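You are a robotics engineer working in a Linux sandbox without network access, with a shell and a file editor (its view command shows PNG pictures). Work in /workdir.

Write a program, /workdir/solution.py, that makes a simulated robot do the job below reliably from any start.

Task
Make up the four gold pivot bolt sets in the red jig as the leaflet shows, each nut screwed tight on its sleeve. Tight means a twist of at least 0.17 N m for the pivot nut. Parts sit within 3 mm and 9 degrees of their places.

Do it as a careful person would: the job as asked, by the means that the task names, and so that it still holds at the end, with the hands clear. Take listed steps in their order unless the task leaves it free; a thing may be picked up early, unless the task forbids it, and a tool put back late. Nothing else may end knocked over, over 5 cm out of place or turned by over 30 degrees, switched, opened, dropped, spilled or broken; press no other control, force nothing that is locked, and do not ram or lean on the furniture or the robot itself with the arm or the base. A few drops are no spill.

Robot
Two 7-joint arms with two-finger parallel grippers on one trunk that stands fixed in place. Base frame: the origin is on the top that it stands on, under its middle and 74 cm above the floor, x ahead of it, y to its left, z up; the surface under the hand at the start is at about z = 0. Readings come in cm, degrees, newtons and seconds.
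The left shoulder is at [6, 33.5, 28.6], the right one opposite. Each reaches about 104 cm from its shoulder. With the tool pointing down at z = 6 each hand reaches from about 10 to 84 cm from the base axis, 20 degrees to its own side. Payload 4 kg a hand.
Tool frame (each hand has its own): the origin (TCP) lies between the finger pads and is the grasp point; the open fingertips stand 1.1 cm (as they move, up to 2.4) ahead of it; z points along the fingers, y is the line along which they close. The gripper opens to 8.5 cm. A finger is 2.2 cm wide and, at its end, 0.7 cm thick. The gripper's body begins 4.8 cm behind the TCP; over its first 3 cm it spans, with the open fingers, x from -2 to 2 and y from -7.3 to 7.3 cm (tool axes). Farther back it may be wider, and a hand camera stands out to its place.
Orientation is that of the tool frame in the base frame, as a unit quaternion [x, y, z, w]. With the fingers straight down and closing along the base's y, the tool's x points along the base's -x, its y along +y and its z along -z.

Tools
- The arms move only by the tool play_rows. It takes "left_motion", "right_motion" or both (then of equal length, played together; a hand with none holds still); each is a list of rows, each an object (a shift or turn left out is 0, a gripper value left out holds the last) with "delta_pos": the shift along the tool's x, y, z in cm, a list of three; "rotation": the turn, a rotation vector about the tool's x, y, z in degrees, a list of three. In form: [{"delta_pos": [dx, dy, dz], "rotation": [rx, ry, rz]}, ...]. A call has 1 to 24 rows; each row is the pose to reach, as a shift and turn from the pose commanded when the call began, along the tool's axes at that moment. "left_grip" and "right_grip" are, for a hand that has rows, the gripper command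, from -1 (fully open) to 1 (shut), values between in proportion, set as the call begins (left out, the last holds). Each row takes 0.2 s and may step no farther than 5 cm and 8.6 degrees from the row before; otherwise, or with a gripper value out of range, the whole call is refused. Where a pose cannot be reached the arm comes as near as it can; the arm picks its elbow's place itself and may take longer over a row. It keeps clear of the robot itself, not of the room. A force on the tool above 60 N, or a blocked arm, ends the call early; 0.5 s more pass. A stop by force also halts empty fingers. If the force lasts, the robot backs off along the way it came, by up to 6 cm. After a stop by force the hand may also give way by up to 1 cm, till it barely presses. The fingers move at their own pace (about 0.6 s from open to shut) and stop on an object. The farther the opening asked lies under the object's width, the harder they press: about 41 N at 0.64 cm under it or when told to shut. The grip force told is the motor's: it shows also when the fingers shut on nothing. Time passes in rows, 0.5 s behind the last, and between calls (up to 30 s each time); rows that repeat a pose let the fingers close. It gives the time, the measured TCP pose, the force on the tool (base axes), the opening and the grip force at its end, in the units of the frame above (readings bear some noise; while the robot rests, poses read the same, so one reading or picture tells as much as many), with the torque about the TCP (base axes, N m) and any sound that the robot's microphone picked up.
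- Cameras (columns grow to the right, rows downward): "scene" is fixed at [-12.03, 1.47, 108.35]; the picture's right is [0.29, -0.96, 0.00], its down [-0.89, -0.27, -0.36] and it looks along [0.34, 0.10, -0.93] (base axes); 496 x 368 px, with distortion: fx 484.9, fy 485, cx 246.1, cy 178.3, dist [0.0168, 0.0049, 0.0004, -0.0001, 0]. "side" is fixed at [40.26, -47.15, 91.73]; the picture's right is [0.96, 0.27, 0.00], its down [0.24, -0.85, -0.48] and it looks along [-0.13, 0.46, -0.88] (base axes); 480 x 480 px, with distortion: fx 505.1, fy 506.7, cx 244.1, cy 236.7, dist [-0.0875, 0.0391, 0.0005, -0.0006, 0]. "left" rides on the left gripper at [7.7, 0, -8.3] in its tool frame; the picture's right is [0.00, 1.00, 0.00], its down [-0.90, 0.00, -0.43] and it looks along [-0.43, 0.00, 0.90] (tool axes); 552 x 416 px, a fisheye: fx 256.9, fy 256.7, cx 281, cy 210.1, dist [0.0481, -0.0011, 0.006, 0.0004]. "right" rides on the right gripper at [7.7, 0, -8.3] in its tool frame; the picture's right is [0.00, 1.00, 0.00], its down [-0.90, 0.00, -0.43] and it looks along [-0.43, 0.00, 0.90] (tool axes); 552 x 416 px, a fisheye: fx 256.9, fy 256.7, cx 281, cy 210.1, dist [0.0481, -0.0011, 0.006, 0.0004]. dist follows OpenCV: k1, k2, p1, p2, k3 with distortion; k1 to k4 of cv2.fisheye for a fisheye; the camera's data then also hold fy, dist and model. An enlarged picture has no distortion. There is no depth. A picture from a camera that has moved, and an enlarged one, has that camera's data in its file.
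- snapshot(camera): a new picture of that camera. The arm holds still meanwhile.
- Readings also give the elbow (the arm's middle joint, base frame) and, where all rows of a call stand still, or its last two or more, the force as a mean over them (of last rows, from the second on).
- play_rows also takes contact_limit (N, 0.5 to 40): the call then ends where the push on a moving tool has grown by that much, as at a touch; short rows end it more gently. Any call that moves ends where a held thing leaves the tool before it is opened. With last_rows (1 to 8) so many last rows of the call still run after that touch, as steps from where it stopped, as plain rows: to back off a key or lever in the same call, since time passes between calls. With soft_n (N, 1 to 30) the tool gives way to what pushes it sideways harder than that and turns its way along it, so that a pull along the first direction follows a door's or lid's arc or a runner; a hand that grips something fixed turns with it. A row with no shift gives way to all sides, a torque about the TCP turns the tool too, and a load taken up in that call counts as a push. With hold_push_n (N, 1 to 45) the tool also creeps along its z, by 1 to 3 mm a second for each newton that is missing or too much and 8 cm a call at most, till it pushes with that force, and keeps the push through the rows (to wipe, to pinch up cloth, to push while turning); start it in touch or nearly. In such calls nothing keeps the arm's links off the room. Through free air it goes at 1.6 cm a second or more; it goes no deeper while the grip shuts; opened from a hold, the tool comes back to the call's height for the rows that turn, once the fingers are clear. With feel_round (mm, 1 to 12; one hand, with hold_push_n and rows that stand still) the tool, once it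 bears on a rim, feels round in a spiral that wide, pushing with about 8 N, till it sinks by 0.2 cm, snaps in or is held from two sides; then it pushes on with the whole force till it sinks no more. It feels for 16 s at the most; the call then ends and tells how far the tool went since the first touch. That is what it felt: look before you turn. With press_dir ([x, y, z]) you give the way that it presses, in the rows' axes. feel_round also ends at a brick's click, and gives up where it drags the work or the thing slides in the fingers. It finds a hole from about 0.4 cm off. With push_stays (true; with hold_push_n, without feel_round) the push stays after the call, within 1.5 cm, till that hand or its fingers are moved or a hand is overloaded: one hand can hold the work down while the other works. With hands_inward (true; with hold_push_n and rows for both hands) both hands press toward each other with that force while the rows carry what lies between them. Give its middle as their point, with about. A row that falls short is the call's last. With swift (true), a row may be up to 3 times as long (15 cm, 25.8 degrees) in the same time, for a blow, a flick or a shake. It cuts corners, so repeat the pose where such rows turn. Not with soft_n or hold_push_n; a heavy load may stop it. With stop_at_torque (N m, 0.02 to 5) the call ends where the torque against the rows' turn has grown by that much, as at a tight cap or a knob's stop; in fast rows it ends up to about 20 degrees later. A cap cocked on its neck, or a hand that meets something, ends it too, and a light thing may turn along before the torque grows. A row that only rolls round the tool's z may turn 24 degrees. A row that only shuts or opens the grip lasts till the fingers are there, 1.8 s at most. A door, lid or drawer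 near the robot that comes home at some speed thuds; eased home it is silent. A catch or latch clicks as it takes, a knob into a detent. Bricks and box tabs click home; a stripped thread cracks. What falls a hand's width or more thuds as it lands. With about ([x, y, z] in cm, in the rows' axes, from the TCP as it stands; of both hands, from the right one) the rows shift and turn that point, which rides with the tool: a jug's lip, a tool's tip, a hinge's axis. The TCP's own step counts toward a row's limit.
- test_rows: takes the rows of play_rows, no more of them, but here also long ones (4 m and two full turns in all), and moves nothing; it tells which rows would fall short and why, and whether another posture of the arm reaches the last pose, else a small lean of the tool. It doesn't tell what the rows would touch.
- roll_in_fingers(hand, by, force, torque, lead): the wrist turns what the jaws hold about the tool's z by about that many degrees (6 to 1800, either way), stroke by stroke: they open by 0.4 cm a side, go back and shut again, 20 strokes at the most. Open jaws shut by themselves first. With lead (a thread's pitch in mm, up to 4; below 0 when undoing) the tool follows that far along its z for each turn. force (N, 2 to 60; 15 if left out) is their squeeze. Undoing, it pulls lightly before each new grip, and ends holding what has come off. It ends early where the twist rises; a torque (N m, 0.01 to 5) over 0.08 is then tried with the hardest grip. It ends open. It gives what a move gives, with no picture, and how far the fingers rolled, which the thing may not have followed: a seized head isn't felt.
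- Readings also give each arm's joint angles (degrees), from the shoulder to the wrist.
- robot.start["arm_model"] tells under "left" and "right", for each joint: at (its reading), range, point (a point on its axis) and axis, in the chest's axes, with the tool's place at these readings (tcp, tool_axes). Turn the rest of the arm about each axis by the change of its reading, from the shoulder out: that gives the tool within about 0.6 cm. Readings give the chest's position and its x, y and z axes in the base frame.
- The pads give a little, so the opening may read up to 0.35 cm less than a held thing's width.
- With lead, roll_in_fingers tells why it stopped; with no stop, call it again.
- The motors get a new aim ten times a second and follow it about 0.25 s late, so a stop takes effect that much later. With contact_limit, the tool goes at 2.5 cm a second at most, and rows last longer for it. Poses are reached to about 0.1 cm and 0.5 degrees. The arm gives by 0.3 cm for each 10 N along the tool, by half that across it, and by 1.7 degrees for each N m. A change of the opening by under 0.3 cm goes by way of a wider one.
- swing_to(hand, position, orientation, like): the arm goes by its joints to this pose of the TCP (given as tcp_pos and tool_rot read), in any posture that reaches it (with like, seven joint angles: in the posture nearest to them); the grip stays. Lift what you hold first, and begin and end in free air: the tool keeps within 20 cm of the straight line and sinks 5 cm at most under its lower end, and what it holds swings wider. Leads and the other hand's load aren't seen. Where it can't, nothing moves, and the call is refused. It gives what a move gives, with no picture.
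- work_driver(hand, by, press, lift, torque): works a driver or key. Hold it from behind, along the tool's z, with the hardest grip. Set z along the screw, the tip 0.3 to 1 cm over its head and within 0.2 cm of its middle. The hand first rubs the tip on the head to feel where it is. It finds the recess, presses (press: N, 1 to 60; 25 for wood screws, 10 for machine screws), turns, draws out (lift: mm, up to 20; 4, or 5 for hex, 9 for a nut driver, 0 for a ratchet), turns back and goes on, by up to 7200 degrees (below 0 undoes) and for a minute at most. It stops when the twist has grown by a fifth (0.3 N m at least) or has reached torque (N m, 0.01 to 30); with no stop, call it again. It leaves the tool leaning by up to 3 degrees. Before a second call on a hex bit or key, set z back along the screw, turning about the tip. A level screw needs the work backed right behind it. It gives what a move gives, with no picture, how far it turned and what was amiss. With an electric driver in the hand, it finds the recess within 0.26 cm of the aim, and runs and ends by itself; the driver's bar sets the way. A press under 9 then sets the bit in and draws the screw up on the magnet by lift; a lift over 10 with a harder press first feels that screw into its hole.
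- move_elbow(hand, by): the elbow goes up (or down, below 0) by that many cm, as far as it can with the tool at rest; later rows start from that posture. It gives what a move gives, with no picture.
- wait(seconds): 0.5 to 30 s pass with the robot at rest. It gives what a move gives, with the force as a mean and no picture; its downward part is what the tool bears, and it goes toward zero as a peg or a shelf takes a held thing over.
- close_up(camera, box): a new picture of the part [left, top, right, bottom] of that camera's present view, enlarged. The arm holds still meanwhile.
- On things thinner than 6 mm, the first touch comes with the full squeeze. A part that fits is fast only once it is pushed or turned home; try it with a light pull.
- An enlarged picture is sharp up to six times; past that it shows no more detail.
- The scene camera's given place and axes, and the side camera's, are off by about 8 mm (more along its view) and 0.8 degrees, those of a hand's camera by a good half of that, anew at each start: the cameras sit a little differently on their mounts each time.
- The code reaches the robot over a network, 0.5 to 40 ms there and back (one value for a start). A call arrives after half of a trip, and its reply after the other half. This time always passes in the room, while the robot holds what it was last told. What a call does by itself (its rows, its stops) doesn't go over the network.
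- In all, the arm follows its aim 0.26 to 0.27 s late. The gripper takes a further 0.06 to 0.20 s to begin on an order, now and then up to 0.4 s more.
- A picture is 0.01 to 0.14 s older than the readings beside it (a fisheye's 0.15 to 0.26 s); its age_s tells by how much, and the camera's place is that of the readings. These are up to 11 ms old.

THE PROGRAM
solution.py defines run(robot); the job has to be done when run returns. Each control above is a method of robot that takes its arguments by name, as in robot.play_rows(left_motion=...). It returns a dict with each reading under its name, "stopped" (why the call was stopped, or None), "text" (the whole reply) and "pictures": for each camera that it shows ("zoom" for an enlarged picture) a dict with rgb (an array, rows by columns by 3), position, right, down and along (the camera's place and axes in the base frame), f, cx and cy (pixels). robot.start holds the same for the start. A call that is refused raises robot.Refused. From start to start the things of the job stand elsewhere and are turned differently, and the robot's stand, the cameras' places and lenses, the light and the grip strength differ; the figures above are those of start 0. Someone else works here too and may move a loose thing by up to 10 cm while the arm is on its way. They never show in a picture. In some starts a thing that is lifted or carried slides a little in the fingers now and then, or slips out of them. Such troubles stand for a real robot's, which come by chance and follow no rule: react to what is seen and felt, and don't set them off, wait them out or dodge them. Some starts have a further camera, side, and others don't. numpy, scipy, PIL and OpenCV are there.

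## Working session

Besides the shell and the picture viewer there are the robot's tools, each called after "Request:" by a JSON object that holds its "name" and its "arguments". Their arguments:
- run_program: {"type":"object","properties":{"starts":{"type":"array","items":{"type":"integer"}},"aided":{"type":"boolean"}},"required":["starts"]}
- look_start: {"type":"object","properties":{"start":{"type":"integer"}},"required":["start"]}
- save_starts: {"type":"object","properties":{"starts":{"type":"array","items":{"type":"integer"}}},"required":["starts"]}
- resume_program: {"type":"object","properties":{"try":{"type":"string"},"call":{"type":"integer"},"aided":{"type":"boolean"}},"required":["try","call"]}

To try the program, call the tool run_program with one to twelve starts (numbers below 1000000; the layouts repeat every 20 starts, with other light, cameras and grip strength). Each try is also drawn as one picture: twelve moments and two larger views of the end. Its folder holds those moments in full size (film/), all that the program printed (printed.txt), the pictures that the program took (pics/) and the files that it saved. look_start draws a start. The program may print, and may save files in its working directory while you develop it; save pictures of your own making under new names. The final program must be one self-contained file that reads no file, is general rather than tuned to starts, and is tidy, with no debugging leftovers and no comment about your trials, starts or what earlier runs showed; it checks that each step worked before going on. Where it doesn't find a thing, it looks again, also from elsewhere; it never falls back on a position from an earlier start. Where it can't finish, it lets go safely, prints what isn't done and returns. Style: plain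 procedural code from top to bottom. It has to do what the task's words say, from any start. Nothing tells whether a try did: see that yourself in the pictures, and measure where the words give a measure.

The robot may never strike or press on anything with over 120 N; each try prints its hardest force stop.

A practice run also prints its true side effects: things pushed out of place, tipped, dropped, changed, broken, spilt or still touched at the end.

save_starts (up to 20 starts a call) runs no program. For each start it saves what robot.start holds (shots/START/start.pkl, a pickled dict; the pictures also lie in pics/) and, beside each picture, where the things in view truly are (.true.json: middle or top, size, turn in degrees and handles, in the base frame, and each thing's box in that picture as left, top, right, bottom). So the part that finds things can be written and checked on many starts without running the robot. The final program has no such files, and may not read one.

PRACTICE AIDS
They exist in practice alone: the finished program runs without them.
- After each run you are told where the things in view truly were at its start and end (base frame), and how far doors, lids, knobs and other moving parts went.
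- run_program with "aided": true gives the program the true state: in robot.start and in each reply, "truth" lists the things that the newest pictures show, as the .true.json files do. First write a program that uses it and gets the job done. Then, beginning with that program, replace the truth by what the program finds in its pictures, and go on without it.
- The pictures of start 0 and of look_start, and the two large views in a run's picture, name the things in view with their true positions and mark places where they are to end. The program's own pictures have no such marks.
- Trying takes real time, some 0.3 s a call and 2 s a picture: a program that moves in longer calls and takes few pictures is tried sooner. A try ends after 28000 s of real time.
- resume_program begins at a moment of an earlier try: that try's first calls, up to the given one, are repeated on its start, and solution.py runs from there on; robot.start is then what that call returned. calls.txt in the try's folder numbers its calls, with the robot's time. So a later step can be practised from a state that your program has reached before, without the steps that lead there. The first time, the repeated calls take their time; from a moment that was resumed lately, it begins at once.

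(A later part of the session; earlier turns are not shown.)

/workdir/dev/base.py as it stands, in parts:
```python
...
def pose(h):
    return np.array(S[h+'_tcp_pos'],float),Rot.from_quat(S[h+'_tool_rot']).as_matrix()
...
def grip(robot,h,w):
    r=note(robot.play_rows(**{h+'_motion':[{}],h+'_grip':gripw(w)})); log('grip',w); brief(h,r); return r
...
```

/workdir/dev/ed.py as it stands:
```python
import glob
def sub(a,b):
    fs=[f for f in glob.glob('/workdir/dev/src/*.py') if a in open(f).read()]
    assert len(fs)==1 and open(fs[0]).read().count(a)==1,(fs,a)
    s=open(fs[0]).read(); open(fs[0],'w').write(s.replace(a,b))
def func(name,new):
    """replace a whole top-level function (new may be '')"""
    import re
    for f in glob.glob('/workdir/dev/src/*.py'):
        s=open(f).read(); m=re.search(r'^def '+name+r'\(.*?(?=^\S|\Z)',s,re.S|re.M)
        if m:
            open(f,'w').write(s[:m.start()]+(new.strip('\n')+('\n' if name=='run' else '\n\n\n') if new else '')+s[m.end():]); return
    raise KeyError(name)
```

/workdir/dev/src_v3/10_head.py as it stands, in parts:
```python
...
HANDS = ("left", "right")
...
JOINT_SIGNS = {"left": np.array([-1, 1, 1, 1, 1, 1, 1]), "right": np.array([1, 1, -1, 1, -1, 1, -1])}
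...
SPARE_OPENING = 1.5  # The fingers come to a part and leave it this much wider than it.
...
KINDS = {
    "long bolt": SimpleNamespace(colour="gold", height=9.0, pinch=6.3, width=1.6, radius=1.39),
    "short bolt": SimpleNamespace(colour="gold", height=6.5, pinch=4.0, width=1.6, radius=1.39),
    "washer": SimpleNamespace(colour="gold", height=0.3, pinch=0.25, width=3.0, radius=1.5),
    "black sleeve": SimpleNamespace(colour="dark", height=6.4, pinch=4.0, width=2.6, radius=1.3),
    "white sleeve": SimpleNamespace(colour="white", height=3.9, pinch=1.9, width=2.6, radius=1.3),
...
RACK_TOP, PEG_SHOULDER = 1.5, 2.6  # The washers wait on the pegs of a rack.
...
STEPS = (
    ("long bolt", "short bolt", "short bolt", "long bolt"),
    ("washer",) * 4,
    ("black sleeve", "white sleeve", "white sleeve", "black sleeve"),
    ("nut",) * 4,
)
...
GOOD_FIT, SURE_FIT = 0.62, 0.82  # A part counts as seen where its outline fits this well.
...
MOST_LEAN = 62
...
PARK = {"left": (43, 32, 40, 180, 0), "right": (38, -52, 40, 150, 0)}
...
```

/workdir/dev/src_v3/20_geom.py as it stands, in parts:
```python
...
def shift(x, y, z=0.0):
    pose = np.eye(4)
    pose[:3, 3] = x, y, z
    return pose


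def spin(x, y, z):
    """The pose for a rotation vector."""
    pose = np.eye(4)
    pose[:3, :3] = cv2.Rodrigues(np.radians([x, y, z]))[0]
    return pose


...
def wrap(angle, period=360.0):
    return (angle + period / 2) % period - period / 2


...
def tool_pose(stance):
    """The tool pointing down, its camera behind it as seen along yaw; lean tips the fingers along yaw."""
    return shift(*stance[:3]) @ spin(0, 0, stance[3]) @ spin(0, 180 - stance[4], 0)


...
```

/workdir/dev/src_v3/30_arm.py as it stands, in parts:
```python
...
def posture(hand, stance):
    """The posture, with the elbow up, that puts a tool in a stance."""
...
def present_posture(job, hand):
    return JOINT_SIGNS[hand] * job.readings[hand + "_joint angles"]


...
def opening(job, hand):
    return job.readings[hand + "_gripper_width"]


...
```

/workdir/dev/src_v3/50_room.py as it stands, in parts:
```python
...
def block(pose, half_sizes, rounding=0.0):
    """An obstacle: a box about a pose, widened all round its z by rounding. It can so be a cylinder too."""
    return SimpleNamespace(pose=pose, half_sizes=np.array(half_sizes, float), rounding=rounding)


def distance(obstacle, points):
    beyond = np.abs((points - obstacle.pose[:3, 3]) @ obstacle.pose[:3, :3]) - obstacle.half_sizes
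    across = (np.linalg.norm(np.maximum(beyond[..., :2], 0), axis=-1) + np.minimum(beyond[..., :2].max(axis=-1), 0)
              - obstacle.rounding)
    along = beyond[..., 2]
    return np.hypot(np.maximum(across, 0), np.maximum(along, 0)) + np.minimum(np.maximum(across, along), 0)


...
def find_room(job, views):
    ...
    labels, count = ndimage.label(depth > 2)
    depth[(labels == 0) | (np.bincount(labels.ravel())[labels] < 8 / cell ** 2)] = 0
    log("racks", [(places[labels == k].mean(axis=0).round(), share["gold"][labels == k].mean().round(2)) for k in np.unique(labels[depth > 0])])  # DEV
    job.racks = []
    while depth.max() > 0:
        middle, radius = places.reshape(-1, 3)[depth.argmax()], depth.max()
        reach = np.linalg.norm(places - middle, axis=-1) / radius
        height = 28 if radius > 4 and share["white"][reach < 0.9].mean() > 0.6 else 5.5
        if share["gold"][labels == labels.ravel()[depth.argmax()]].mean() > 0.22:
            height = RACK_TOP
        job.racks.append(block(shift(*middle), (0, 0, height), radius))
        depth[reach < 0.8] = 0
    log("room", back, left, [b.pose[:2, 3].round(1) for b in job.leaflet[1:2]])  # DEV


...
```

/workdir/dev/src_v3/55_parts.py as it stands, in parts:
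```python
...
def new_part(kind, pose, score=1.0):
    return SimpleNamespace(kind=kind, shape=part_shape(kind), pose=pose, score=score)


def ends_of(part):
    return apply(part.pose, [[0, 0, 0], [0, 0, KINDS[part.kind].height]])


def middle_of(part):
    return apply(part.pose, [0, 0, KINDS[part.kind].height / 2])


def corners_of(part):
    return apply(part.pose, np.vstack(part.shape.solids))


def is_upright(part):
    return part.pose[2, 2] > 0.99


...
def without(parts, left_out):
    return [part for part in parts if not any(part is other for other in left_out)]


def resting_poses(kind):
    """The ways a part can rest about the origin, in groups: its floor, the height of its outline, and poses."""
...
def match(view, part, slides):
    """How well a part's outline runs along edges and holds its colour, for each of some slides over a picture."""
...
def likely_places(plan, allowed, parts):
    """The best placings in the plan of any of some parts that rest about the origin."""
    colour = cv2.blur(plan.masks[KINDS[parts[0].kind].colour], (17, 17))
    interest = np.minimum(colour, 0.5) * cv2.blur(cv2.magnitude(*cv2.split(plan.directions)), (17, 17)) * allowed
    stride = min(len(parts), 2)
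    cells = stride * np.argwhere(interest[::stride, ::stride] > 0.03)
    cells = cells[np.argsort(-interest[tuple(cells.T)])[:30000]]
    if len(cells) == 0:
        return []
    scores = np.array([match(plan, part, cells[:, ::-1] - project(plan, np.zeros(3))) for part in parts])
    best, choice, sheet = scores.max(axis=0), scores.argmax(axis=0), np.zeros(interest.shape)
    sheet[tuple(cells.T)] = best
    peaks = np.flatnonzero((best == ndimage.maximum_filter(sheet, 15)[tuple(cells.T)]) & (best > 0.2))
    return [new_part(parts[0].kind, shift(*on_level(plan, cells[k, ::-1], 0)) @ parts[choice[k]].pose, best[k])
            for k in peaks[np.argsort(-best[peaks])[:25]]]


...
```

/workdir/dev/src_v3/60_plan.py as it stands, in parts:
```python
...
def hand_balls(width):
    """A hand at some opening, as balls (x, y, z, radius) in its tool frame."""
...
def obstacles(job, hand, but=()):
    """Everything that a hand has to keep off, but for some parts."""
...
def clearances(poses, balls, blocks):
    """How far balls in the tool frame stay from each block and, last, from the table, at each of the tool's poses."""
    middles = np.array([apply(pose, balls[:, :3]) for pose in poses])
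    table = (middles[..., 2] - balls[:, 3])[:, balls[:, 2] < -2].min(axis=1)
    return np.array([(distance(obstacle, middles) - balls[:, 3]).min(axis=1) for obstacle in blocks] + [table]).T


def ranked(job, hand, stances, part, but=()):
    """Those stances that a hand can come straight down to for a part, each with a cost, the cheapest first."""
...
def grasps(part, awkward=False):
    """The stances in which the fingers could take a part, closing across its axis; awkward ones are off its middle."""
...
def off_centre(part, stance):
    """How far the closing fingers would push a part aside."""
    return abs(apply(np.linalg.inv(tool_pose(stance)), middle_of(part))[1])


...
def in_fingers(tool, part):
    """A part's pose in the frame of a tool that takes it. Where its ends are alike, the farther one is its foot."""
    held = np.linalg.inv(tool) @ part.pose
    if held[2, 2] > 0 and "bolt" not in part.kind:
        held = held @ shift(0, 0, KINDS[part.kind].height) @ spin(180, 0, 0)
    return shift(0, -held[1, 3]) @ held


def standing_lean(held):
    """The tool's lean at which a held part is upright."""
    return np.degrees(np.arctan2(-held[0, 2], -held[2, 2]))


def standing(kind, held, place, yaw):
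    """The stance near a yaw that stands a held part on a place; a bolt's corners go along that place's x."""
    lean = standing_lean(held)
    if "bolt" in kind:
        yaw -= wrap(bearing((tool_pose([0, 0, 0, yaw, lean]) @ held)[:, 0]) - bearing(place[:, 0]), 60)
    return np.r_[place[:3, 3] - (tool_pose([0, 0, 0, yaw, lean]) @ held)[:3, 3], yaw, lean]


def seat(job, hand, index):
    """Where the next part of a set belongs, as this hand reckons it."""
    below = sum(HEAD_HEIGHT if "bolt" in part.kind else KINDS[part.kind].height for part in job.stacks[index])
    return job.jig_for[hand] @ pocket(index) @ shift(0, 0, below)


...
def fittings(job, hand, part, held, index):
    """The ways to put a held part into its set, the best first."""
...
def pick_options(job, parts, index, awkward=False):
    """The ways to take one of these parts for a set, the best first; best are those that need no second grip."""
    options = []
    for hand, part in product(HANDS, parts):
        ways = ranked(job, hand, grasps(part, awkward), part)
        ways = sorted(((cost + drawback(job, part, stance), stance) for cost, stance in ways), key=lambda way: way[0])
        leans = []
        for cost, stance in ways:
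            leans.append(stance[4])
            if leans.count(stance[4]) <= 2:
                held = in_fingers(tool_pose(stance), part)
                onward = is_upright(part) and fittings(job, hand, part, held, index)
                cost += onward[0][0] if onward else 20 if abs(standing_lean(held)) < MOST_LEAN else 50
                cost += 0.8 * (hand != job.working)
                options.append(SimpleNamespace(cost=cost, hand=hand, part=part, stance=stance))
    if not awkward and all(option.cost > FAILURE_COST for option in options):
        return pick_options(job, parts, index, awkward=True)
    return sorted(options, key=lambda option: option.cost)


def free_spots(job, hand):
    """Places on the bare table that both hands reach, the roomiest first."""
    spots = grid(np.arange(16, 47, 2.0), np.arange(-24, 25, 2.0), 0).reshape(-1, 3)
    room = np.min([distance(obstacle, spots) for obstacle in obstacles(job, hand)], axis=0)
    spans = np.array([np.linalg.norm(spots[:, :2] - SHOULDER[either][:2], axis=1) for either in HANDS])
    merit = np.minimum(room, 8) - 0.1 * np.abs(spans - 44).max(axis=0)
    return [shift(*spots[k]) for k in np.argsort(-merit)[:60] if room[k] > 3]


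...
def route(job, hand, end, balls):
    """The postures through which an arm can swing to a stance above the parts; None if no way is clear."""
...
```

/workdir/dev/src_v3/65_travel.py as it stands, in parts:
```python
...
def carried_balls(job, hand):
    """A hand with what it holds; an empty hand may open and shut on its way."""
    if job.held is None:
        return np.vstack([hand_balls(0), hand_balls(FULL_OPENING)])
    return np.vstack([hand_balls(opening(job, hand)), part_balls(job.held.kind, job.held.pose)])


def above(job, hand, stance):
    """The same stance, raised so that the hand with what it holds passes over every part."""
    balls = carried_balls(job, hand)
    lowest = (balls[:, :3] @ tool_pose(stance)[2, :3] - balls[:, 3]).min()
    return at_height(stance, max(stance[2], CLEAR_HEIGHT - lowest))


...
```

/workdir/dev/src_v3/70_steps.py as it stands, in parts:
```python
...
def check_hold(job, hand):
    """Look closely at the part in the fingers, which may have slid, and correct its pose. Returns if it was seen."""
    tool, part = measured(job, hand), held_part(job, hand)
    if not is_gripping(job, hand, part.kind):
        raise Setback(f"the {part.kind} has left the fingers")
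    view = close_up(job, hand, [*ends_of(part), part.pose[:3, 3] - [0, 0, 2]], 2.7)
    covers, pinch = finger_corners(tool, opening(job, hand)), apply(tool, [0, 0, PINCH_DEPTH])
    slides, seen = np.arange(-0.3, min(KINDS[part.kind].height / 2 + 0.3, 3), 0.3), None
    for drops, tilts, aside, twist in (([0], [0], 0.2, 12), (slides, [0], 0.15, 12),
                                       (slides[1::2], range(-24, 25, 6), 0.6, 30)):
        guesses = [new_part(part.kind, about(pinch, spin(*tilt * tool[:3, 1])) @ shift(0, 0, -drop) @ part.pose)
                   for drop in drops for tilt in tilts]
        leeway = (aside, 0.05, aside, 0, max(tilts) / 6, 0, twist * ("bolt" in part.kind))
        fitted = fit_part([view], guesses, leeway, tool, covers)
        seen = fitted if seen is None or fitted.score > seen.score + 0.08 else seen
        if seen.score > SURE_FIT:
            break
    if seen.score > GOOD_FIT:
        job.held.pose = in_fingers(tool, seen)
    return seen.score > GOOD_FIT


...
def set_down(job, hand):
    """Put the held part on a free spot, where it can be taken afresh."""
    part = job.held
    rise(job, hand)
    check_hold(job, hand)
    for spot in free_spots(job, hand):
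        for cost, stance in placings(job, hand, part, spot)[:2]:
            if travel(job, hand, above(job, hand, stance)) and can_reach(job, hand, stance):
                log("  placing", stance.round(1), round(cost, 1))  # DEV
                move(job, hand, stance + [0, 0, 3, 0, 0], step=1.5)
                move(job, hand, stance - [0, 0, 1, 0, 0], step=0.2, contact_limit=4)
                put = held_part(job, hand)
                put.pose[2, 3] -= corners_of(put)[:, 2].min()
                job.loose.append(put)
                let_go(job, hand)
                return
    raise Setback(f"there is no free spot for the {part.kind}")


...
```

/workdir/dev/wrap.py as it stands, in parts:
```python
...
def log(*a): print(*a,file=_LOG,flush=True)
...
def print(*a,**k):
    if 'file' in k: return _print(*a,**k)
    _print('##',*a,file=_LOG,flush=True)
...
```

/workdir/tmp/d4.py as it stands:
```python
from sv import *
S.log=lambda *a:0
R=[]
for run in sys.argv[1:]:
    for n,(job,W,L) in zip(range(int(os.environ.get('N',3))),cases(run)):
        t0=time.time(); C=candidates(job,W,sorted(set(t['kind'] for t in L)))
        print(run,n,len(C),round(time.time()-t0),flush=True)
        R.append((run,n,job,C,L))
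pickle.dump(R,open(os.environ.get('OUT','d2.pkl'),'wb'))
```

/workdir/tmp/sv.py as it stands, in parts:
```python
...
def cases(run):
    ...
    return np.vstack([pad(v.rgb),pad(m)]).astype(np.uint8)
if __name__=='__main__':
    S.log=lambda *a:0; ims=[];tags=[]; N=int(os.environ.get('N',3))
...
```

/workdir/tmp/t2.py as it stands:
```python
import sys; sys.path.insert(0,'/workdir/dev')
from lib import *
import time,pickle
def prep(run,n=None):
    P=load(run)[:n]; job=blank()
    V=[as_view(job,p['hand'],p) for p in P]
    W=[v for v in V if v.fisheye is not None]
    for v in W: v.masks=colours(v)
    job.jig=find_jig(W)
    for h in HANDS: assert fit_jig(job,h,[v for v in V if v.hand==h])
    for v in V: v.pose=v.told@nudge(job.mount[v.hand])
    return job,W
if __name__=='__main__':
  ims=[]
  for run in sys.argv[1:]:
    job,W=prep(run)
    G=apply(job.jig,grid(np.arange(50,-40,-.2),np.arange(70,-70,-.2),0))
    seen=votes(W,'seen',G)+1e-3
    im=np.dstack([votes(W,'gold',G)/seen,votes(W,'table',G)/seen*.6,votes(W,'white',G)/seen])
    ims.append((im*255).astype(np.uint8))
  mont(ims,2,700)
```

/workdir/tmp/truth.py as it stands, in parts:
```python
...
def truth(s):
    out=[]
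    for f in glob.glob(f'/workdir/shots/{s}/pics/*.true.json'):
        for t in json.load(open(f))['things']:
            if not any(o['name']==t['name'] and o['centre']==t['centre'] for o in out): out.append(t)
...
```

```bash
cd /workdir; cat > tmp/fs.py <<'E'
import sys,re,glob,collections
import numpy as np
# fit score statistics per caller / kind / truth
D=collections.defaultdict(list)
for f in sorted(sum([glob.glob(f'/workdir/runs/{r}_*/log.txt') for r in sys.argv[1:]],[])):
    L=open(f).read().split('\n'); who=None
    for i,l in enumerate(L):
        m=re.match(r'(\d+) (\S+) pic',l)
        if m: who=m[2].split('/')[-1]; call=m[1]
        m=re.match(r'  fit (.*?) \[(.*)\] share (\S+) score (\S+)',l)
        if m and 'truth err' in L[i+1]:
            e=np.array(re.search(r'\[(.*?)\]',L[i+1])[1].split(),float)
            D[who,m[1],np.linalg.norm(e)<.45].append(((float(m[3])+float(m[4]))/2,np.linalg.norm(e[:2]),f.split('/')[-2].replace('start',''),call))
for k in sorted(D):
    v=sorted(D[k],reverse=not k[2]); print(k,len(v),'med %.2f'%np.median([x[0] for x in v]),' '.join(f'{x[0]:.2f}({x[2]}:{x[3]})' for x in v[:3]),'maxerr %.2f'%max(x[1] for x in v) if k[2] else '')
E
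python3 tmp/fs.py 011 012
```

```text
('check_hold', 'black sleeve', np.True_) 73 med 0.97 0.50(011_31:361) 0.90(012_40:518) 0.92(012_39:437) maxerr 0.19
('check_hold', 'long bolt', np.False_) 3 med 0.48 0.79(012_40:161) 0.48(011_24:396) 0.43(011_23:154) 
('check_hold', 'long bolt', np.True_) 47 med 0.88 0.75(012_40:161) 0.76(012_40:161) 0.80(011_24:360) maxerr 0.17
('check_hold', 'nut', np.False_) 1 med 0.45 0.45(011_21:782) 
('check_hold', 'nut', np.True_) 76 med 0.95 0.91(011_29:819) 0.91(012_37:612) 0.92(012_39:557) maxerr 0.16
('check_hold', 'short bolt', np.False_) 1 med 0.37 0.37(012_56:212) 
('check_hold', 'short bolt', np.True_) 36 med 0.92 0.88(011_21:200) 0.89(012_35:179) 0.89(012_56:182) maxerr 0.14
('check_hold', 'washer', np.True_) 68 med 0.95 0.89(011_30:283) 0.89(012_35:260) 0.90(012_34:272) maxerr 0.15
('check_hold', 'white sleeve', np.True_) 38 med 0.93 0.76(012_56:421) 0.76(012_56:421) 0.85(012_56:421) maxerr 0.17
('locate', 'black sleeve', np.True_) 37 med 0.93 0.86(012_32:559) 0.88(012_32:635) 0.89(011_21:411) maxerr 0.12
('locate', 'long bolt', np.True_) 40 med 0.87 0.72(012_37:127) 0.74(012_47:134) 0.74(011_21:211) maxerr 0.13
('locate', 'nut', np.True_) 84 med 0.90 0.81(012_40:725) 0.81(012_40:847) 0.81(012_56:464) maxerr 0.19
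('locate', 'short bolt', np.True_) 38 med 0.85 0.74(012_32:228) 0.75(011_23:170) 0.76(012_32:160) maxerr 0.17
('locate', 'washer', np.False_) 1 med 0.41 0.41(012_42:250) 
('locate', 'washer', np.True_) 68 med 0.85 0.77(012_47:295) 0.79(011_30:270) 0.79(012_47:320) maxerr 0.13
('locate', 'white sleeve', np.True_) 39 med 0.98 0.89(011_21:526) 0.90(012_35:401) 0.91(011_23:401) maxerr 0.16
('look_closely', 'black sleeve', np.True_) 2 med 0.69 0.52(012_32:554) 0.86(012_32:554) maxerr 0.05
('look_closely', 'long bolt', np.True_) 6 med 0.76 0.75(011_24:194) 0.76(011_24:194) 0.76(011_24:346) maxerr 0.08
('look_closely', 'nut', np.False_) 26 med 0.41 0.56(012_35:126) 0.55(012_40:140) 0.53(011_29:128) 
('look_closely', 'nut', np.True_) 48 med 0.73 0.52(012_35:132) 0.53(011_30:126) 0.57(011_30:132) maxerr 0.24
('look_closely', 'washer', np.False_) 3 med 0.26 0.47(012_42:127) 0.26(012_42:133) 0.15(012_42:133) 
('look_into_set', 'black sleeve', np.False_) 4 med 0.34 0.36(012_32:505) 0.36(012_32:505) 0.32(012_32:502) 
('look_into_set', 'black sleeve', np.True_) 35 med 0.89 0.75(011_21:574) 0.79(012_45:370) 0.81(011_31:447) maxerr 0.17
('look_into_set', 'long bolt', np.False_) 12 med 0.36 0.46(011_24:296) 0.46(011_24:296) 0.40(011_24:143) 
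('look_into_set', 'long bolt', np.True_) 36 med 0.84 0.72(012_37:148) 0.73(011_30:239) 0.76(012_42:160) maxerr 0.13
('look_into_set', 'nut', np.False_) 28 med 0.45 0.53(011_29:566) 0.53(011_29:566) 0.53(011_30:559) 
('look_into_set', 'nut', np.True_) 72 med 0.92 0.81(012_35:701) 0.81(012_40:712) 0.82(012_37:686) maxerr 0.27
('look_into_set', 'short bolt', np.False_) 8 med 0.40 0.43(012_32:178) 0.43(012_32:178) 0.43(012_32:247) 
('look_into_set', 'short bolt', np.True_) 36 med 0.81 0.69(011_31:181) 0.70(012_47:181) 0.72(012_34:176) maxerr 0.16
('look_into_set', 'washer', np.False_) 13 med 0.59 0.67(012_42:276) 0.65(012_42:257) 0.64(012_42:285) 
('look_into_set', 'washer', np.True_) 68 med 0.99 0.95(012_45:265) 0.95(011_24:503) 0.96(011_29:312) maxerr 0.17
('look_into_set', 'white sleeve', np.False_) 12 med 0.37 0.40(012_40:396) 0.40(012_40:396) 0.40(011_21:453) 
('look_into_set', 'white sleeve', np.True_) 36 med 0.96 0.88(012_37:413) 0.89(012_40:469) 0.90(012_32:630) maxerr 0.24
```

```bash
cd /workdir; for d in runs/011_* runs/012_*; do echo $(basename $d) $(grep -h "^racks" $d/log.txt | sed -E 's/array|,|\(|\)|0\.\]| +/ /g' | tr -s ' '); done; dev/lg 012_start42 628 640 150;  dev/lg 012_start42 662 700 150 | awk 'NR%2'
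```

```text
011_start21 racks [ [ 24. -67. 0.01 [ 35. -34. 0.31 [ 54. -77. 0.0 ]
011_start23 racks [ [ 30. -71. 0.01 [ 17. -59. 0.0 [ 41. -22. 0.33 [ 57. -77. 0.0 ]
011_start24 racks [ [ 34. -76. 0.01 [ 43. -31. 0.4 [ 56. -82. 0.0 ]
011_start29 racks [ [ 28. -74. 0.0 [ 40. -30. 0.37 [ 55. -77. 0.0 ]
011_start30 racks [ [ 34. -71. 0.02 [ 38. -33. 0.32 [ 57. -77. 0.0 ]
011_start31 racks [ [ 28. -66. 0.01 [ 41. -28. 0.37 [ 56. -72. 0.0 ]
012_start32 racks [ [ 33. -74. 0.0 [ 35. -57. 0.01 [ 46. -28. 0.35 [ 58. -72. 0.0 ]
012_start33 racks [ [ 33. -80. 0.0 [ 35. -62. 0.03 [ 41. -33. 0.38 [ 57. -77. 0.0 ]
012_start34 racks [ [ 33. -79. 0.0 [ 35. -58. 0.04 [ 43. -28. 0.38 [ 56. -76. 0.0 ]
012_start35 racks [ [ 33. -79. 0.0 [ 35. -62. 0.02 [ 38. -33. 0.32 [ 57. -77. 0.0 ]
012_start37 racks [ [ 29. -76. 0.01 [ 34. -35. 0.33 [ 53. -82. 0.0 ]
012_start38 racks [ [ 34. -87. 0.01 [ 42. -47. 0.41 [ 55. -91. 0.0 ]
012_start39 racks [ [ 29. -65. 0.02 [ 31. -22. 0.35 [ 56. -72. 0.0 ]
012_start40 racks [ [ 29. -61. 0.0 [ 29. -22. 0.33 [ 57. -67. 0.0 ]
012_start42 racks [ [ 28. -78. 0.0 [ 32. -35. 0.21 [ 53. -82. 0.0 ]
012_start45 racks [ [ 24. -66. 0.01 [ 31. -18. 0.36 [ 52. -72. 0.0 ]
012_start47 racks [ [ 33. -84. 0.0 [ 33. -37. 0.28 [ 35. -66. 0.04 [ 56. -82. 0.0 ]
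012_start56 racks [ [ 29. -66. 0.01 [ 32. -24. 0.36 [ 56. -72. 0.0 ]
457 screw_down/set_grip L  n1 grip=1.0 [28.98,-13.95,11.17] yl -153.8 -0.2 F [-0.3,0.1,0.9] Tz 0.01 w 2.4 q [96,52,61,88,-48,69,-53]
458 try_adding/screw_down L  n8 stop_at=0.1 [29.02,-14.05,11.13] yl 26.1 0.1 F [-1.6,3.8,0.6] Tz 0.01 w 2.4 q [31,61,-70,84,58,76,48]
459 screw_down/set_grip L  n1 grip=0.15 [28.99,-14.13,11.07] yl 26.1 0.1 F [0.3,-1.1,0.9] Tz 0.0 w 3.62 q [31,61,-70,85,58,75,48]
460 try_adding/screw_down L  n8 [28.98,-14.01,11.08] yl -153.9 0.1 F [0.3,0.1,0.2] Tz -0.01 w 3.62 q [96,52,61,88,-48,69,-52]
461 screw_down/set_grip L  n1 grip=1.0 [29.01,-13.96,11.11] yl -154.0 0.0 F [-0.7,-0.4,-0.1] Tz 0.02 w 2.41 q [96,52,61,88,-48,69,-52]
462 try_adding/screw_down L  n24 stop_at=0.1 [29.03,-14.0,11.05] yl 86.2 0.2 F [-3.0,1.4,0.0] Tz 0.03 w 2.41 q [56,41,-14,86,11,54,21]
463 try_adding/screw_down L  n24 stop_at=0.1 [28.98,-14.02,11.03] yl 50.3 -0.1 F [-2.5,2.5,1.0] Tz 0.04 w 2.41 q [50,43,-24,86,19,56,51]
464 try_adding/screw_down L  n17 stop_at=0.1 [29.06,-14.05,11.01] yl 38.4 -0.1 F [-0.8,-0.4,0.5] Tz 0.08 w 2.41 q [48,44,-27,85,22,57,61] stopped in r
  turned 1980.0 2069.9999999999995
465 screw_down/tighten L  n4 [29.06,-14.04,11.01] yl 37.6 -0.1 F [-0.8,1.4,0.0] Tz 0.14 w 2.41 q [48,44,-27,85,22,57,62]
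466 screw_down/tighten L  n4 [29.06,-14.04,11.0] yl 36.8 -0.2 F [0.8,0.2,-0.2] Tz 0.11 w 2.41 q [48,44,-27,85,22,57,62]
467 screw_down/tighten L  n4 [29.06,-14.03,11.0] yl 35.3 -0.2 F [-0.9,0.3,-0.1] Tz 0.02 w 2.41 q [48,44,-28,85,22,57,64]
468 screw_down/tighten L  n4 [29.05,-14.03,11.0] yl 34.4 -0.2 F [-0.4,0.1,0.5] Tz 0.05 w 2.41 q [48,44,-28,85,22,57,64]
490 screw_down/tighten L  n4 [28.99,-14.04,10.99] yl 12.4 -0.3 F [-0.4,0.3,0.3] Tz 0.04 w 2.41 q [45,45,-33,85,27,58,83]
492 screw_down/tighten L  n4 [29.0,-14.03,10.99] yl 10.4 -0.3 F [0.1,-0.1,0.0] Tz 0.05 w 2.41 q [45,46,-34,85,28,59,84]
494 screw_down/tighten L  n4 [28.96,-14.02,10.99] yl 8.5 -0.1 F [-1.3,0.1,0.1] Tz 0.05 w 2.41 q [44,46,-34,85,28,58,86]
===== nut 0
496 let_go/rise L  n3 [29.01,-13.98,14.79] yl 8.5 -0.4 F [0.1,-0.8,0.6] Tz -0.01 w 3.93 q [43,43,-36,83,26,63,87]
498 travel/set_grip L  n1 grip=-1.0 [28.98,-13.98,16.84] yl 86.0 0.0 F [-0.6,0.4,0.9] Tz -0.02 w 8.5 q [63,36,-2,82,1,62,29]
  fit nut [ 0.01  0.01  0.    0.   -0.   -0.    8.77] share 0.99 score 0.99
500 add_part/try_adding L  n14 [28.95,-14.02,16.87] yl -170.9 -0.0 F [-0.4,-1.0,0.3] Tz -0.01 w 8.5 q [78,37,24,83,-16,64,-60]
502 try_adding/close_on L  n3 [29.0,-13.9,13.61] yl -171.2 -0.0 F [0.3,-0.6,0.0] Tz 0.0 w 3.95 q [78,39,23,86,-17,59,-59]
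504 close_on/set_grip L  n1 grip=1.0 [29.02,-14.02,10.96] yl -171.2 0.1 F [-0.5,0.5,0.6] Tz 0.0 w 2.41 q [77,41,22,88,-18,55,-58]
506 try_adding/screw_down L  n24 stop_at=0.1 [28.97,-13.98,10.93] yl 116.8 0.1 F [-1.7,-0.1,-0.5] Tz 0.05 w 2.41 q [66,40,4,87,-3,53,2]
508 try_adding/screw_down L  n24 stop_at=0.1 [28.97,-13.95,10.98] yl 45.0 -0.2 F [-2.6,0.5,0.1] Tz 0.02 w 2.41 q [54,42,-16,86,13,54,61]
510 screw_down/set_grip L  n1 grip=0.15 [29.02,-14.0,10.95] yl 8.5 0.3 F [-0.1,-0.4,0.4] Tz 0.0 w 3.6 q [49,43,-25,86,21,55,91]
512 screw_down/set_grip L  n1 grip=1.0 [29.03,-14.02,10.99] yl -171.3 -0.1 F [-0.9,0.9,0.4] Tz -0.01 w 2.4 q [98,54,65,88,-51,71,-33]
514 try_adding/screw_down L  n24 stop_at=0.1 [29.01,-14.04,10.94] yl 116.7 -0.1 F [-1.7,0.9,3.4] Tz 0.03 w 2.4 q [91,48,50,88,-40,63,31]
516 try_adding/screw_down L  n24 stop_at=0.1 [28.92,-13.98,10.89] yl 44.8 -0.0 F [-1.8,1.2,4.1] Tz 0.02 w 2.4 q [82,43,31,88,-25,56,91]
518 screw_down/set_grip L  n1 grip=0.15 [29.0,-13.92,10.84] yl 8.7 -0.0 F [-0.5,-0.1,0.3] Tz -0.03 w 3.6 q [77,41,22,88,-18,54,122]
520 screw_down/set_grip L  n1 grip=1.0 [29.08,-14.03,10.81] yl -171.4 -0.5 F [-0.2,-1.1,0.5] Tz 0.02 w 2.41 q [102,62,78,89,-62,79,-26]
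522 try_adding/screw_down L  n24 stop_at=0.1 [29.04,-14.05,10.75] yl 116.8 -0.7 F [-1.7,-0.3,0.7] Tz 0.02 w 2.41 q [98,55,66,89,-53,71,40]
524 try_adding/screw_down L  n24 stop_at=0.1 [28.91,-13.93,10.71] yl 44.7 -0.0 F [-2.1,-0.2,-0.3] Tz 0.04 w 2.41 q [92,48,50,89,-40,62,103]
```

```bash
cd /workdir; grep -h "tighten . wait" runs/011_*/log.txt runs/012_*/log.txt | sed -E 's/.* Tz ([-0-9.]+) .*/\1/' | sort -n | uniq -c | tr '\n' ' '; echo; for r in 012_start33 012_start34 012_start56; do grep -h -E "turned|tighten" runs/$r/log.txt | sed -E 's/.* Tz ([-0-9.]+) .*/\1/; s/  turned/\nturned/' | tr '\n' ' ' | sed 's/turned/\nturned/g'; done
```

```text
      1 0.14       4 0.15       6 0.16       3 0.17      10 0.18      15 0.19      16 0.2      26 0.21      30 0.22      22 0.23      20 0.24      20 0.25      28 0.26      16 0.27      12 0.28       4 0.29       5 0.3       3 0.32 
 
turned 2160.0 2069.9999999999995 0.05 0.02 0.07 0.08 0.11 0.13 0.12 0.12 0.19 0.18 0.22 0.21 0.26 0.23 0.31 0.21 0.33 0.22 0.28 0.25 0.33 0.32  
turned 2160.0 2069.9999999999995 0.06 0.07 0.1 0.12 0.16 0.12 0.13 0.13 0.18 0.19 0.25 0.25 0.26 0.2 0.31 0.2 0.24 0.34 0.3  
turned 2160.0 2069.9999999999995 0.07 0.07 0.12 0.1 0.08 0.12 0.14 0.17 0.23 0.2 0.29 0.19 0.22 0.25 0.3 0.23 0.37 0.3  
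turned 2160.0 2069.9999999999995 0.06 0.06 0.1 0.06 0.11 0.11 0.13 0.19 0.17 0.19 0.25 0.25 0.27 0.21 0.33 0.28  
turned 2160.0 2069.9999999999995 0.04 0.05 0.08 0.16 0.12 0.14 0.1 0.11 0.19 0.23 0.25 0.27 0.16 0.27 0.15 0.33 0.22 0.36 0.3  
turned 2160.0 2069.9999999999995 0.01 0.04 0.1 0.12 0.11 0.16 0.16 0.19 0.14 0.25 0.25 0.29 0.21 0.29 0.25 0.34 0.29  
turned 2160.0 2069.9999999999995 0.05 0.04 0.13 0.09 0.13 0.13 0.1 0.15 0.17 0.18 0.18 0.26 0.2 0.3 0.24 0.31 0.26  
turned 2160.0 2069.9999999999995 0.08 0.07 0.1 0.12 0.15 0.17 0.13 0.13 0.21 0.22 0.27 0.15 0.29 0.18 0.32 0.21 0.35 0.26  
turned 2160.0 2069.9999999999995 0.09 0.07 0.09 0.12 0.07 0.08 0.14 0.19 0.21 0.22 0.25 0.3 0.21 0.34 0.26  
turned 2160.0 2069.9999999999995 0.07 0.06 0.06 0.11 0.16 0.13 0.16 0.18 0.14 0.18 0.24 0.27 0.2 0.27 0.21 0.34 0.25 0.28 0.25 0.38 0.28  
turned 2160.0 2069.9999999999995 0.07 0.04 0.08 0.08 0.13 0.14 0.15 0.16 0.19 0.21 0.23 0.27 0.24 0.28 0.23 0.36 0.27  
turned 2160.0 2069.9999999999995 0.03 0.03 0.07 0.06 0.11 0.11 0.15 0.11 0.2 0.22 0.21 0.26 0.21 0.28 0.2 0.31 0.26 
```

```bash
cd /workdir/dev; python3 - <<'E'
from ed import *
sub('''.mean() > 0.22:''','''.mean() > 0.1:''')
sub('''        if seen.score > GOOD_FIT:
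            return seen
    return None
''','''        if seen.score > (SURE_FIT if kind == "washer" else GOOD_FIT):  # A bolt's head looks much like a washer.
            return seen
    return None
''')
sub('''def seat(job, hand, index):''','''def can_stand(kind, held):
    """Whether a grip lets the hand stand a part on the table."""
    stance = standing(kind, held, np.eye(4), 0)
    gap = clearances([tool_pose(stance)], hand_balls(KINDS[kind].width + SPARE_OPENING), []).min()
    return abs(stance[4]) < MOST_LEAN and gap > 0.4


def seat(job, hand, index):''')
sub('''20 if abs(standing_lean(held)) < MOST_LEAN else 50''','''20 if can_stand(part.kind, held) else 50''')
func('placings','''
def placings(job, hand, part, spot, anyhow):
    """The ways to stand a held part on a spot or, if the grip rules that out, to lay it ready for a better grip."""
    if can_stand(part.kind, part.pose) and not anyhow:
        stances = [standing(part.kind, part.pose, spot @ spin(0, 0, yaw), yaw) for yaw in range(0, 360, 15)]
        return ranked(job, hand, stances, part)
    stances = []
    for yaw in range(0, 360, 30):
        stance = np.array([0, 0, 0, yaw, wrap(standing_lean(part.pose), 90)])
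        laid = new_part(part.kind, tool_pose(stance) @ part.pose)
        stance[:3] = spot[:3, 3] - [*middle_of(laid)[:2], corners_of(laid)[:, 2].min()]
        laid.pose = tool_pose(stance) @ part.pose
        better = [grasp for grasp in grasps(laid) if can_stand(part.kind, in_fingers(tool_pose(grasp), laid))]
        if anyhow or any(ranked(job, either, better, laid) for either in HANDS):
            stances.append(stance)
    return ranked(job, hand, stances, part)
''')
sub('''    for spot in free_spots(job, hand):
        for cost, stance in placings(job, hand, part, spot)[:2]:''','''    for anyhow, spot in product((False, True), free_spots(job, hand)):
        for cost, stance in placings(job, hand, part, spot, anyhow)[:2]:''')
E
cd ../tmp; export OMP_NUM_THREADS=1 OPENBLAS_NUM_THREADS=1 OPENCV_FOR_THREADS_NUM=1
(N=1 OUT=d2a.pkl python3 d4.py 012_start42 > a.log 2>&1 &
N=1 OUT=d2b.pkl python3 d4.py 012_start47 > b.log 2>&1; wait); cat a.log b.log; python3 d5.py | grep -A3 washer
```

```text
012_start42 0 176 15
012_start47 0 159 15
   C 0.09 ('washer', True, False) 47 0 [ 22. -17.   0.]
   C 0.09 ('nut', False, False) 47 0 [ 22. -17.   1.]
== ('short bolt', False, False) 0 0.0   F 0.26 42 0 [ 59. -50.   1.]
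== ('short bolt', True, False) 4 0.68   F 0.29 42 0 [28. 21.  3.]
--
== ('washer', True, True) 8 0.79
   T 0.61 42 0 [ 28. -42.   3.] 0
   T 0.66 42 0 [ 30. -37.   3.] 0
   C 0.23 ('nut', True, True) 42 0 [ 28. -42.   2.]
   C 0.23 ('washer', True, True) 42 0 [ 28. -42.   2.]
== ('white sleeve', True, False) 4 0.76
   T 0.68 47 0 [ 17. -41.   2.] 0
   T 0.75 42 0 [ 37. -12.   2.] 0
```

```bash
cd /workdir/dev; python3 - <<'E'
from ed import *
sub("MOST_LEAN and gap > 0.4","MOST_LEAN and gap > 0.1")
func('placings','''
def placings(job, hand, part, spot, anyhow):
    """The ways to stand a held part on a spot or, if the grip rules that out, to lay it ready for a better grip."""
    lean, stances = standing_lean(part.pose), []
    if not can_stand(part.kind, part.pose):
        lean -= 90 * np.sign(lean)
    for yaw in range(0, 360, 15):
        put = new_part(part.kind, tool_pose([0, 0, 0, yaw, lean]) @ part.pose)
        place = spot - [*middle_of(put)[:2], corners_of(put)[:, 2].min()]
        put.pose[:3, 3] += place
        if anyhow or is_upright(put) or can_be_stood_up(job, put):
            stances.append(np.r_[place, yaw, lean])
    return ranked(job, hand, stances, part)
''')
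sub('''def placings(job''','''def can_be_stood_up(job, part):
    stances = [stance for stance in grasps(part) if can_stand(part.kind, in_fingers(tool_pose(stance), part))]
    return any(ranked(job, hand, stances, part) for hand in HANDS)


def placings(job''')
sub("return [shift(*spots[k]) for k in","return [spots[k] for k in")
E
cd ../tmp; cat > sim.py <<'E'
# planner-only test: random fallen parts -> can they be picked, stood up and fitted?
from sv import *
S.log=lambda *a:0
rng=np.random.default_rng(int(os.environ.get('SEED',0)))
def setup(job,T):
    job.all=[new_part(t['name'].replace('pivot ',''),shift(*t['centre'][:2],2.6*('washer' in t['name']))@spin(0,0,t['yaw']+30)) for t in T]
    job.racks+=[block(shift(*p.pose[:2,3]),(0,0,PEG_SHOULDER),1.0) for p in job.all if p.kind=='washer']
    job.jig_for={h:job.jig for h in HANDS}; job.aim={}; job.readings={}
def put(job,h,st): job.aim[h]=tool_pose(st); job.readings[h+'_joint angles']=posture(h,st)*JOINT_SIGNS[h]; job.readings[h+'_gripper_width']=2
def go(job,h,st):
    if job.working not in(None,h): put(job,job.working,PARK[job.working])
    if route(job,h,st,carried_balls(job,h)) is None: return False
    job.working=h; put(job,h,st); return True
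def trial(job,step,i,part):
    hist=[]
    for n in range(5):
        job.held=None
        for o in pick_options(job,[part],i)[:25]:
            if go(job,o.hand,above(job,o.hand,o.stance+[0,0,6,0,0])): break
        else: return hist+['NOPICK']
        h=o.hand; hist.append(f'{h[0]}{o.stance[4]:.0f}/{off_centre(part,o.stance):.1f}')
        job.loose=without(job.loose,[part]); job.held=new_part(part.kind,in_fingers(tool_pose(o.stance),part)); put(job,h,above(job,h,o.stance))
        if any(go(job,h,above(job,h,st)) for c,st in fittings(job,h,job.held,job.held.pose,i)[:6]): return hist
        for anyhow,spot in product((False,True),free_spots(job,h)):
            st=next((st for c,st in placings(job,h,job.held,spot,anyhow)[:2] if go(job,h,above(job,h,st))),None)
            if st is not None: break
        else: return hist+['NOSPOT']
        part=new_part(part.kind,tool_pose(st)@job.held.pose); job.loose.append(part)
    return hist+['LOOP']
def fallen(job,kind):
    while 1:
        a=job.all[rng.choice([k for k,p in enumerate(job.all) if p.kind==kind])]
        c=a.pose[:2,3]+(job.jig[:2,3]-a.pose[:2,3])*rng.random()**3+rng.normal(0,4,2)
        R=resting_poses(kind); poses=R[0 if kind=='washer' or kind=='nut' and rng.random()<.6 else 3][2]
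        p=new_part(kind,shift(*c)@spin(0,0,rng.random()*360)@poses[0])
        pts=corners_of(p); pts=np.vstack([pts,np.linspace(*ends_of(p),9)])
        if min(distance(b,pts).min() for b in obstacles(job,'left',[a]))>0: return a,p
if __name__=='__main__':
  for run in sys.argv[1:]:
    job,W,L=next(cases(run)); setup(job,truth(int(run.split('start')[1])%20)); ok=0; N=int(os.environ.get('N',12))
    for n in range(N):
        step,i=rng.integers(4),rng.integers(4); kind=STEPS[step][i]
        job.stacks=[[],[],[],[]]; job.loose=list(job.all); job.working=None; job.held=None
        for s in range(step+1):
            for k in range(4 if s<step else i):
                job.stacks[k].append(new_part(STEPS[s][k],seat(job,'left',k)))
        job.loose=[p for p in job.all if any(p.kind in st for st in STEPS[step:])]
        for h in HANDS: put(job,h,PARK[h])
        a,p=fallen(job,kind); job.loose=without(job.loose,[a])+[p]; t=time.time()
        r=trial(job,step,i,p); bad=r[-1] in('NOPICK','NOSPOT','LOOP'); ok+=not bad
        if bad or len(r)>2: print(run[-2:],kind,middle_of(p).round(1),p.pose[:3,2].round(2),r,round(time.time()-t),flush=True)
    print(run,ok,N,flush=True)
E
export OMP_NUM_THREADS=1 OPENBLAS_NUM_THREADS=1 OPENCV_FOR_THREADS_NUM=1
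(N=25 timeout 540 python3 sim.py 012_start32 012_start42 012_start47 010_start21 010_start23 > a.log 2>&1 &
SEED=1 N=25 timeout 540 python3 sim.py 010_start24 010_start26 010_start28 009_start20 009_start36 > b.log 2>&1; wait); cat a.log b.log
```

```text
32 long bolt [37.7 32.2  1. ] [-0.48 -0.88 -0.05] ['l0/0.0', 'r32/0.0', 'r0/0.0'] 2
32 black sleeve [40.2  4.   1.3] [-0.18 -0.98  0.  ] ['r15/0.0', 'r32/0.0', 'r0/0.0'] 2
32 black sleeve [41.  11.4  1.3] [ 1.   -0.03  0.  ] ['r0/0.0', 'r32/0.0', 'r0/0.0'] 2
32 black sleeve [19.8 21.1  1.3] [ 0.91 -0.41  0.  ] ['r0/0.0', 'l32/0.0', 'l0/0.0'] 2
32 long bolt [28.9 32.9  1. ] [-1.   -0.08 -0.05] ['l15/0.0', 'r32/0.0', 'r0/0.0'] 2
32 long bolt [24.6 36.5  1. ] [-0.93 -0.37 -0.05] ['l15/0.0', 'r32/0.0', 'r0/0.0'] 1
32 white sleeve [46.3 -2.7  1.3] [-0.83  0.55  0.  ] ['r0/0.0', 'l32/0.0', 'l0/0.0'] 2
32 short bolt [ 9.3 19.6  1. ] [ 0.68 -0.73 -0.07] ['r15/0.0', 'r32/0.0', 'r0/0.0'] 2
012_start32 25 25
42 short bolt [15.6  0.6  1. ] [ 0.94 -0.35 -0.07] ['l32/1.5', 'l32/0.0', 'l0/0.0'] 3
42 short bolt [42.7 34.8  1. ] [ 0.74 -0.67 -0.07] ['l15/0.0', 'l32/0.0', 'l0/0.0'] 1
42 short bolt [41.1 38.3  1. ] [-0.99  0.15 -0.07] ['l0/0.0', 'r32/0.0', 'r0/0.0'] 1
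42 white sleeve [ 39.7 -11.    1.3] [0.77 0.64 0.  ] ['NOPICK'] 1
42 white sleeve [ 40.  -16.5   1.2] [-0.99  0.15  0.  ] ['l-15/0.6', 'r32/0.0', 'l0/0.0'] 3
42 white sleeve [34.1 -9.2  1.3] [-0.17  0.99  0.  ] ['l0/1.5', 'l32/0.0', 'l0/0.0'] 2
42 white sleeve [40.5 -6.8  1.3] [-1.   -0.05  0.  ] ['l-15/0.0', 'r32/0.0', 'r0/0.0'] 2
012_start42 24 25
47 short bolt [ 4.7 21.4  1. ] [-0.2   0.98 -0.07] ['l32/0.0', 'l45/0.0', 'l0/0.0'] 1
47 short bolt [44.5 -1.4  1. ] [-0.55 -0.83 -0.07] ['l-45/0.0', 'l32/0.0', 'l0/0.0'] 1
47 nut [46.8 -6.1  1.2] [0.74 0.67 0.  ] ['r0/0.0', 'r32/0.0', 'r0/0.0'] 1
47 short bolt [46.6  7.6  1. ] [-0.27  0.96 -0.07] ['r0/0.0', 'l45/0.0', 'l0/0.0'] 1
47 long bolt [22.6 20.7  1. ] [-0.99  0.15 -0.05] ['r0/0.0', 'l45/0.0', 'l0/0.0'] 1
47 nut [40.3 -3.9  1.2] [-0.13  0.99  0.  ] ['l0/0.0', 'l32/0.0', 'l0/0.0'] 1
012_start47 25 25
21 long bolt [12.7 12.7  1. ] [-0.61  0.79 -0.05] ['r0/0.0', 'l32/0.0', 'l0/0.0'] 1
21 white sleeve [38.7 -3.5  1.2] [-0.71  0.7   0.  ] ['l0/0.0', 'r32/0.0', 'r0/0.0'] 3
21 long bolt [13.9 15.9  1. ] [-0.66  0.75 -0.05] ['r0/0.0', 'l32/0.0', 'l0/0.0'] 2
21 short bolt [30.7 20.2  1. ] [ 1.   -0.05 -0.07] ['r0/0.0', 'l32/0.0', 'l0/0.0'] 2
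21 nut [40.4  2.2  1.2] [-0.82  0.57  0.  ] ['l0/0.0', 'r32/0.0', 'r0/0.0'] 1
21 black sleeve [17.2 53.8  1.3] [0.83 0.55 0.  ] ['NOPICK'] 1
21 white sleeve [37.3 -3.9  1.3] [0.96 0.29 0.  ] ['r0/0.0', 'r32/0.0', 'r0/0.0'] 2
21 nut [39.4 -1.   1.2] [-0.67  0.74  0.  ] ['l0/0.0', 'r32/0.0', 'r0/0.0'] 1
010_start21 24 25
23 short bolt [24.9 23.7  1. ] [-0.74  0.67 -0.07] ['r0/0.0', 'r32/0.0', 'r0/0.0'] 1
23 long bolt [48.4 31.6  1. ] [-1.    0.02 -0.05] ['l0/0.0', 'r32/0.0', 'r0/0.0'] 2
23 long bolt [42.3 10.3  1. ] [-0.29  0.96 -0.05] ['r0/0.0', 'r32/0.0', 'r0/0.0'] 1
23 long bolt [43.8 31.4  1. ] [-0.52  0.85 -0.05] ['l0/0.0', 'r45/0.0', 'r0/0.0'] 1
23 long bolt [53.6 28.3  1. ] [ 0.66 -0.75 -0.05] ['l0/0.0', 'l32/0.0', 'l0/0.0'] 1
23 short bolt [42.1 16.8  1. ] [ 0.99 -0.11 -0.07] ['l0/0.0', 'l32/0.0', 'l0/0.0'] 1
23 nut [ 13.  -11.1   1.2] [-0.23  0.97  0.  ] ['l0/0.0', 'l32/0.0', 'l0/0.0'] 1
23 black sleeve [29.9 49.4  1.2] [-0.74 -0.67  0.  ] ['l0/0.0', 'l32/0.0', 'l0/0.0'] 2
23 long bolt [44.3 27.3  1. ] [-0.99  0.12 -0.05] ['l0/0.0', 'r32/0.0', 'r0/0.0'] 2
010_start23 25 25
24 short bolt [ 44.2 -13.5   1. ] [ 0.74  0.66 -0.07] ['r0/0.0', 'r32/0.0', 'r0/0.0'] 2
24 short bolt [20.7 -5.1  1. ] [ 0.64 -0.76 -0.07] ['l0/0.0', 'r32/0.0', 'r0/0.0'] 1
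24 short bolt [43.8 -7.   1. ] [-0.96 -0.27 -0.07] ['l0/0.0', 'r32/0.0', 'r0/0.0'] 1
24 short bolt [12.1  1.5  1. ] [-0.39  0.92 -0.07] ['l45/0.0', 'r32/0.0', 'r0/0.0'] 1
010_start24 25 25
26 long bolt [43.1  4.8  1. ] [ 0.99  0.13 -0.05] ['r-15/0.0', 'l32/0.0', 'l0/0.0'] 1
26 short bolt [19.8 -1.7  1. ] [ 0.18 -0.98 -0.07] ['l0/0.0', 'l32/0.0', 'l0/0.0'] 1
26 black sleeve [39.  12.8  1.3] [0.97 0.23 0.  ] ['r0/0.0', 'r32/0.0', 'r0/0.0'] 2
26 short bolt [14.1  3.6  1. ] [-0.73  0.68 -0.07] ['l15/0.0', 'r32/0.0', 'r0/0.0'] 1
26 short bolt [42.3 27.6  1. ] [-0.9   0.44 -0.07] ['l0/0.0', 'r32/0.0', 'l0/0.0'] 1
010_start26 25 25
28 short bolt [33.1 31.4  1. ] [ 0.68  0.73 -0.07] ['l0/0.0', 'r32/0.0', 'r0/0.0'] 1
28 short bolt [34.8 17.   1. ] [-0.1  -0.99 -0.07] ['r0/0.0', 'l32/0.0', 'l0/0.0'] 1
28 white sleeve [ 13.7 -10.    1.3] [0.08 1.   0.  ] ['l0/0.0', 'r32/0.0', 'r0/0.0'] 2
010_start28 25 25
20 nut [  9.4 -25.7   1.2] [0.52 0.85 0.  ] ['r32/0.0', 'l0/0.0', 'r0/0.0'] 2
20 nut [19.5 -4.5  1.2] [-0.5   0.87  0.  ] ['r32/0.0', 'l0/0.0', 'r0/0.0'] 1
20 white sleeve [ 4.7 -5.7  1.3] [-0.71 -0.71  0.  ] ['NOPICK'] 0
20 long bolt [21.5 27.1  1. ] [-0.95  0.31 -0.05] ['r0/0.0', 'r-32/0.0', 'r0/0.0'] 2
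20 long bolt [22.6 37.2  1. ] [-0.76  0.65 -0.05] ['l15/0.0', 'l-32/0.0', 'r0/0.0'] 3
20 nut [22.3  4.4  1.2] [-0.97  0.23  0.  ] ['r32/0.0', 'l0/0.0', 'r0/0.0'] 2
20 black sleeve [37.8 13.2  1.3] [0.88 0.47 0.  ] ['r0/0.0', 'l32/0.0', 'l0/0.0'] 2
20 long bolt [20.5 27.4  1. ] [ 0.31  0.95 -0.05] ['l45/0.0', 'l-32/0.0', 'r0/0.0'] 1
009_start20 24 25
36 short bolt [39.1 21.7  1. ] [ 0.63 -0.77 -0.07] ['l0/0.0', 'l32/0.0', 'l0/0.0'] 1
009_start36 25 25
```

```bash
cd /workdir; dev/build
```

```text
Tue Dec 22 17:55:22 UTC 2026
```

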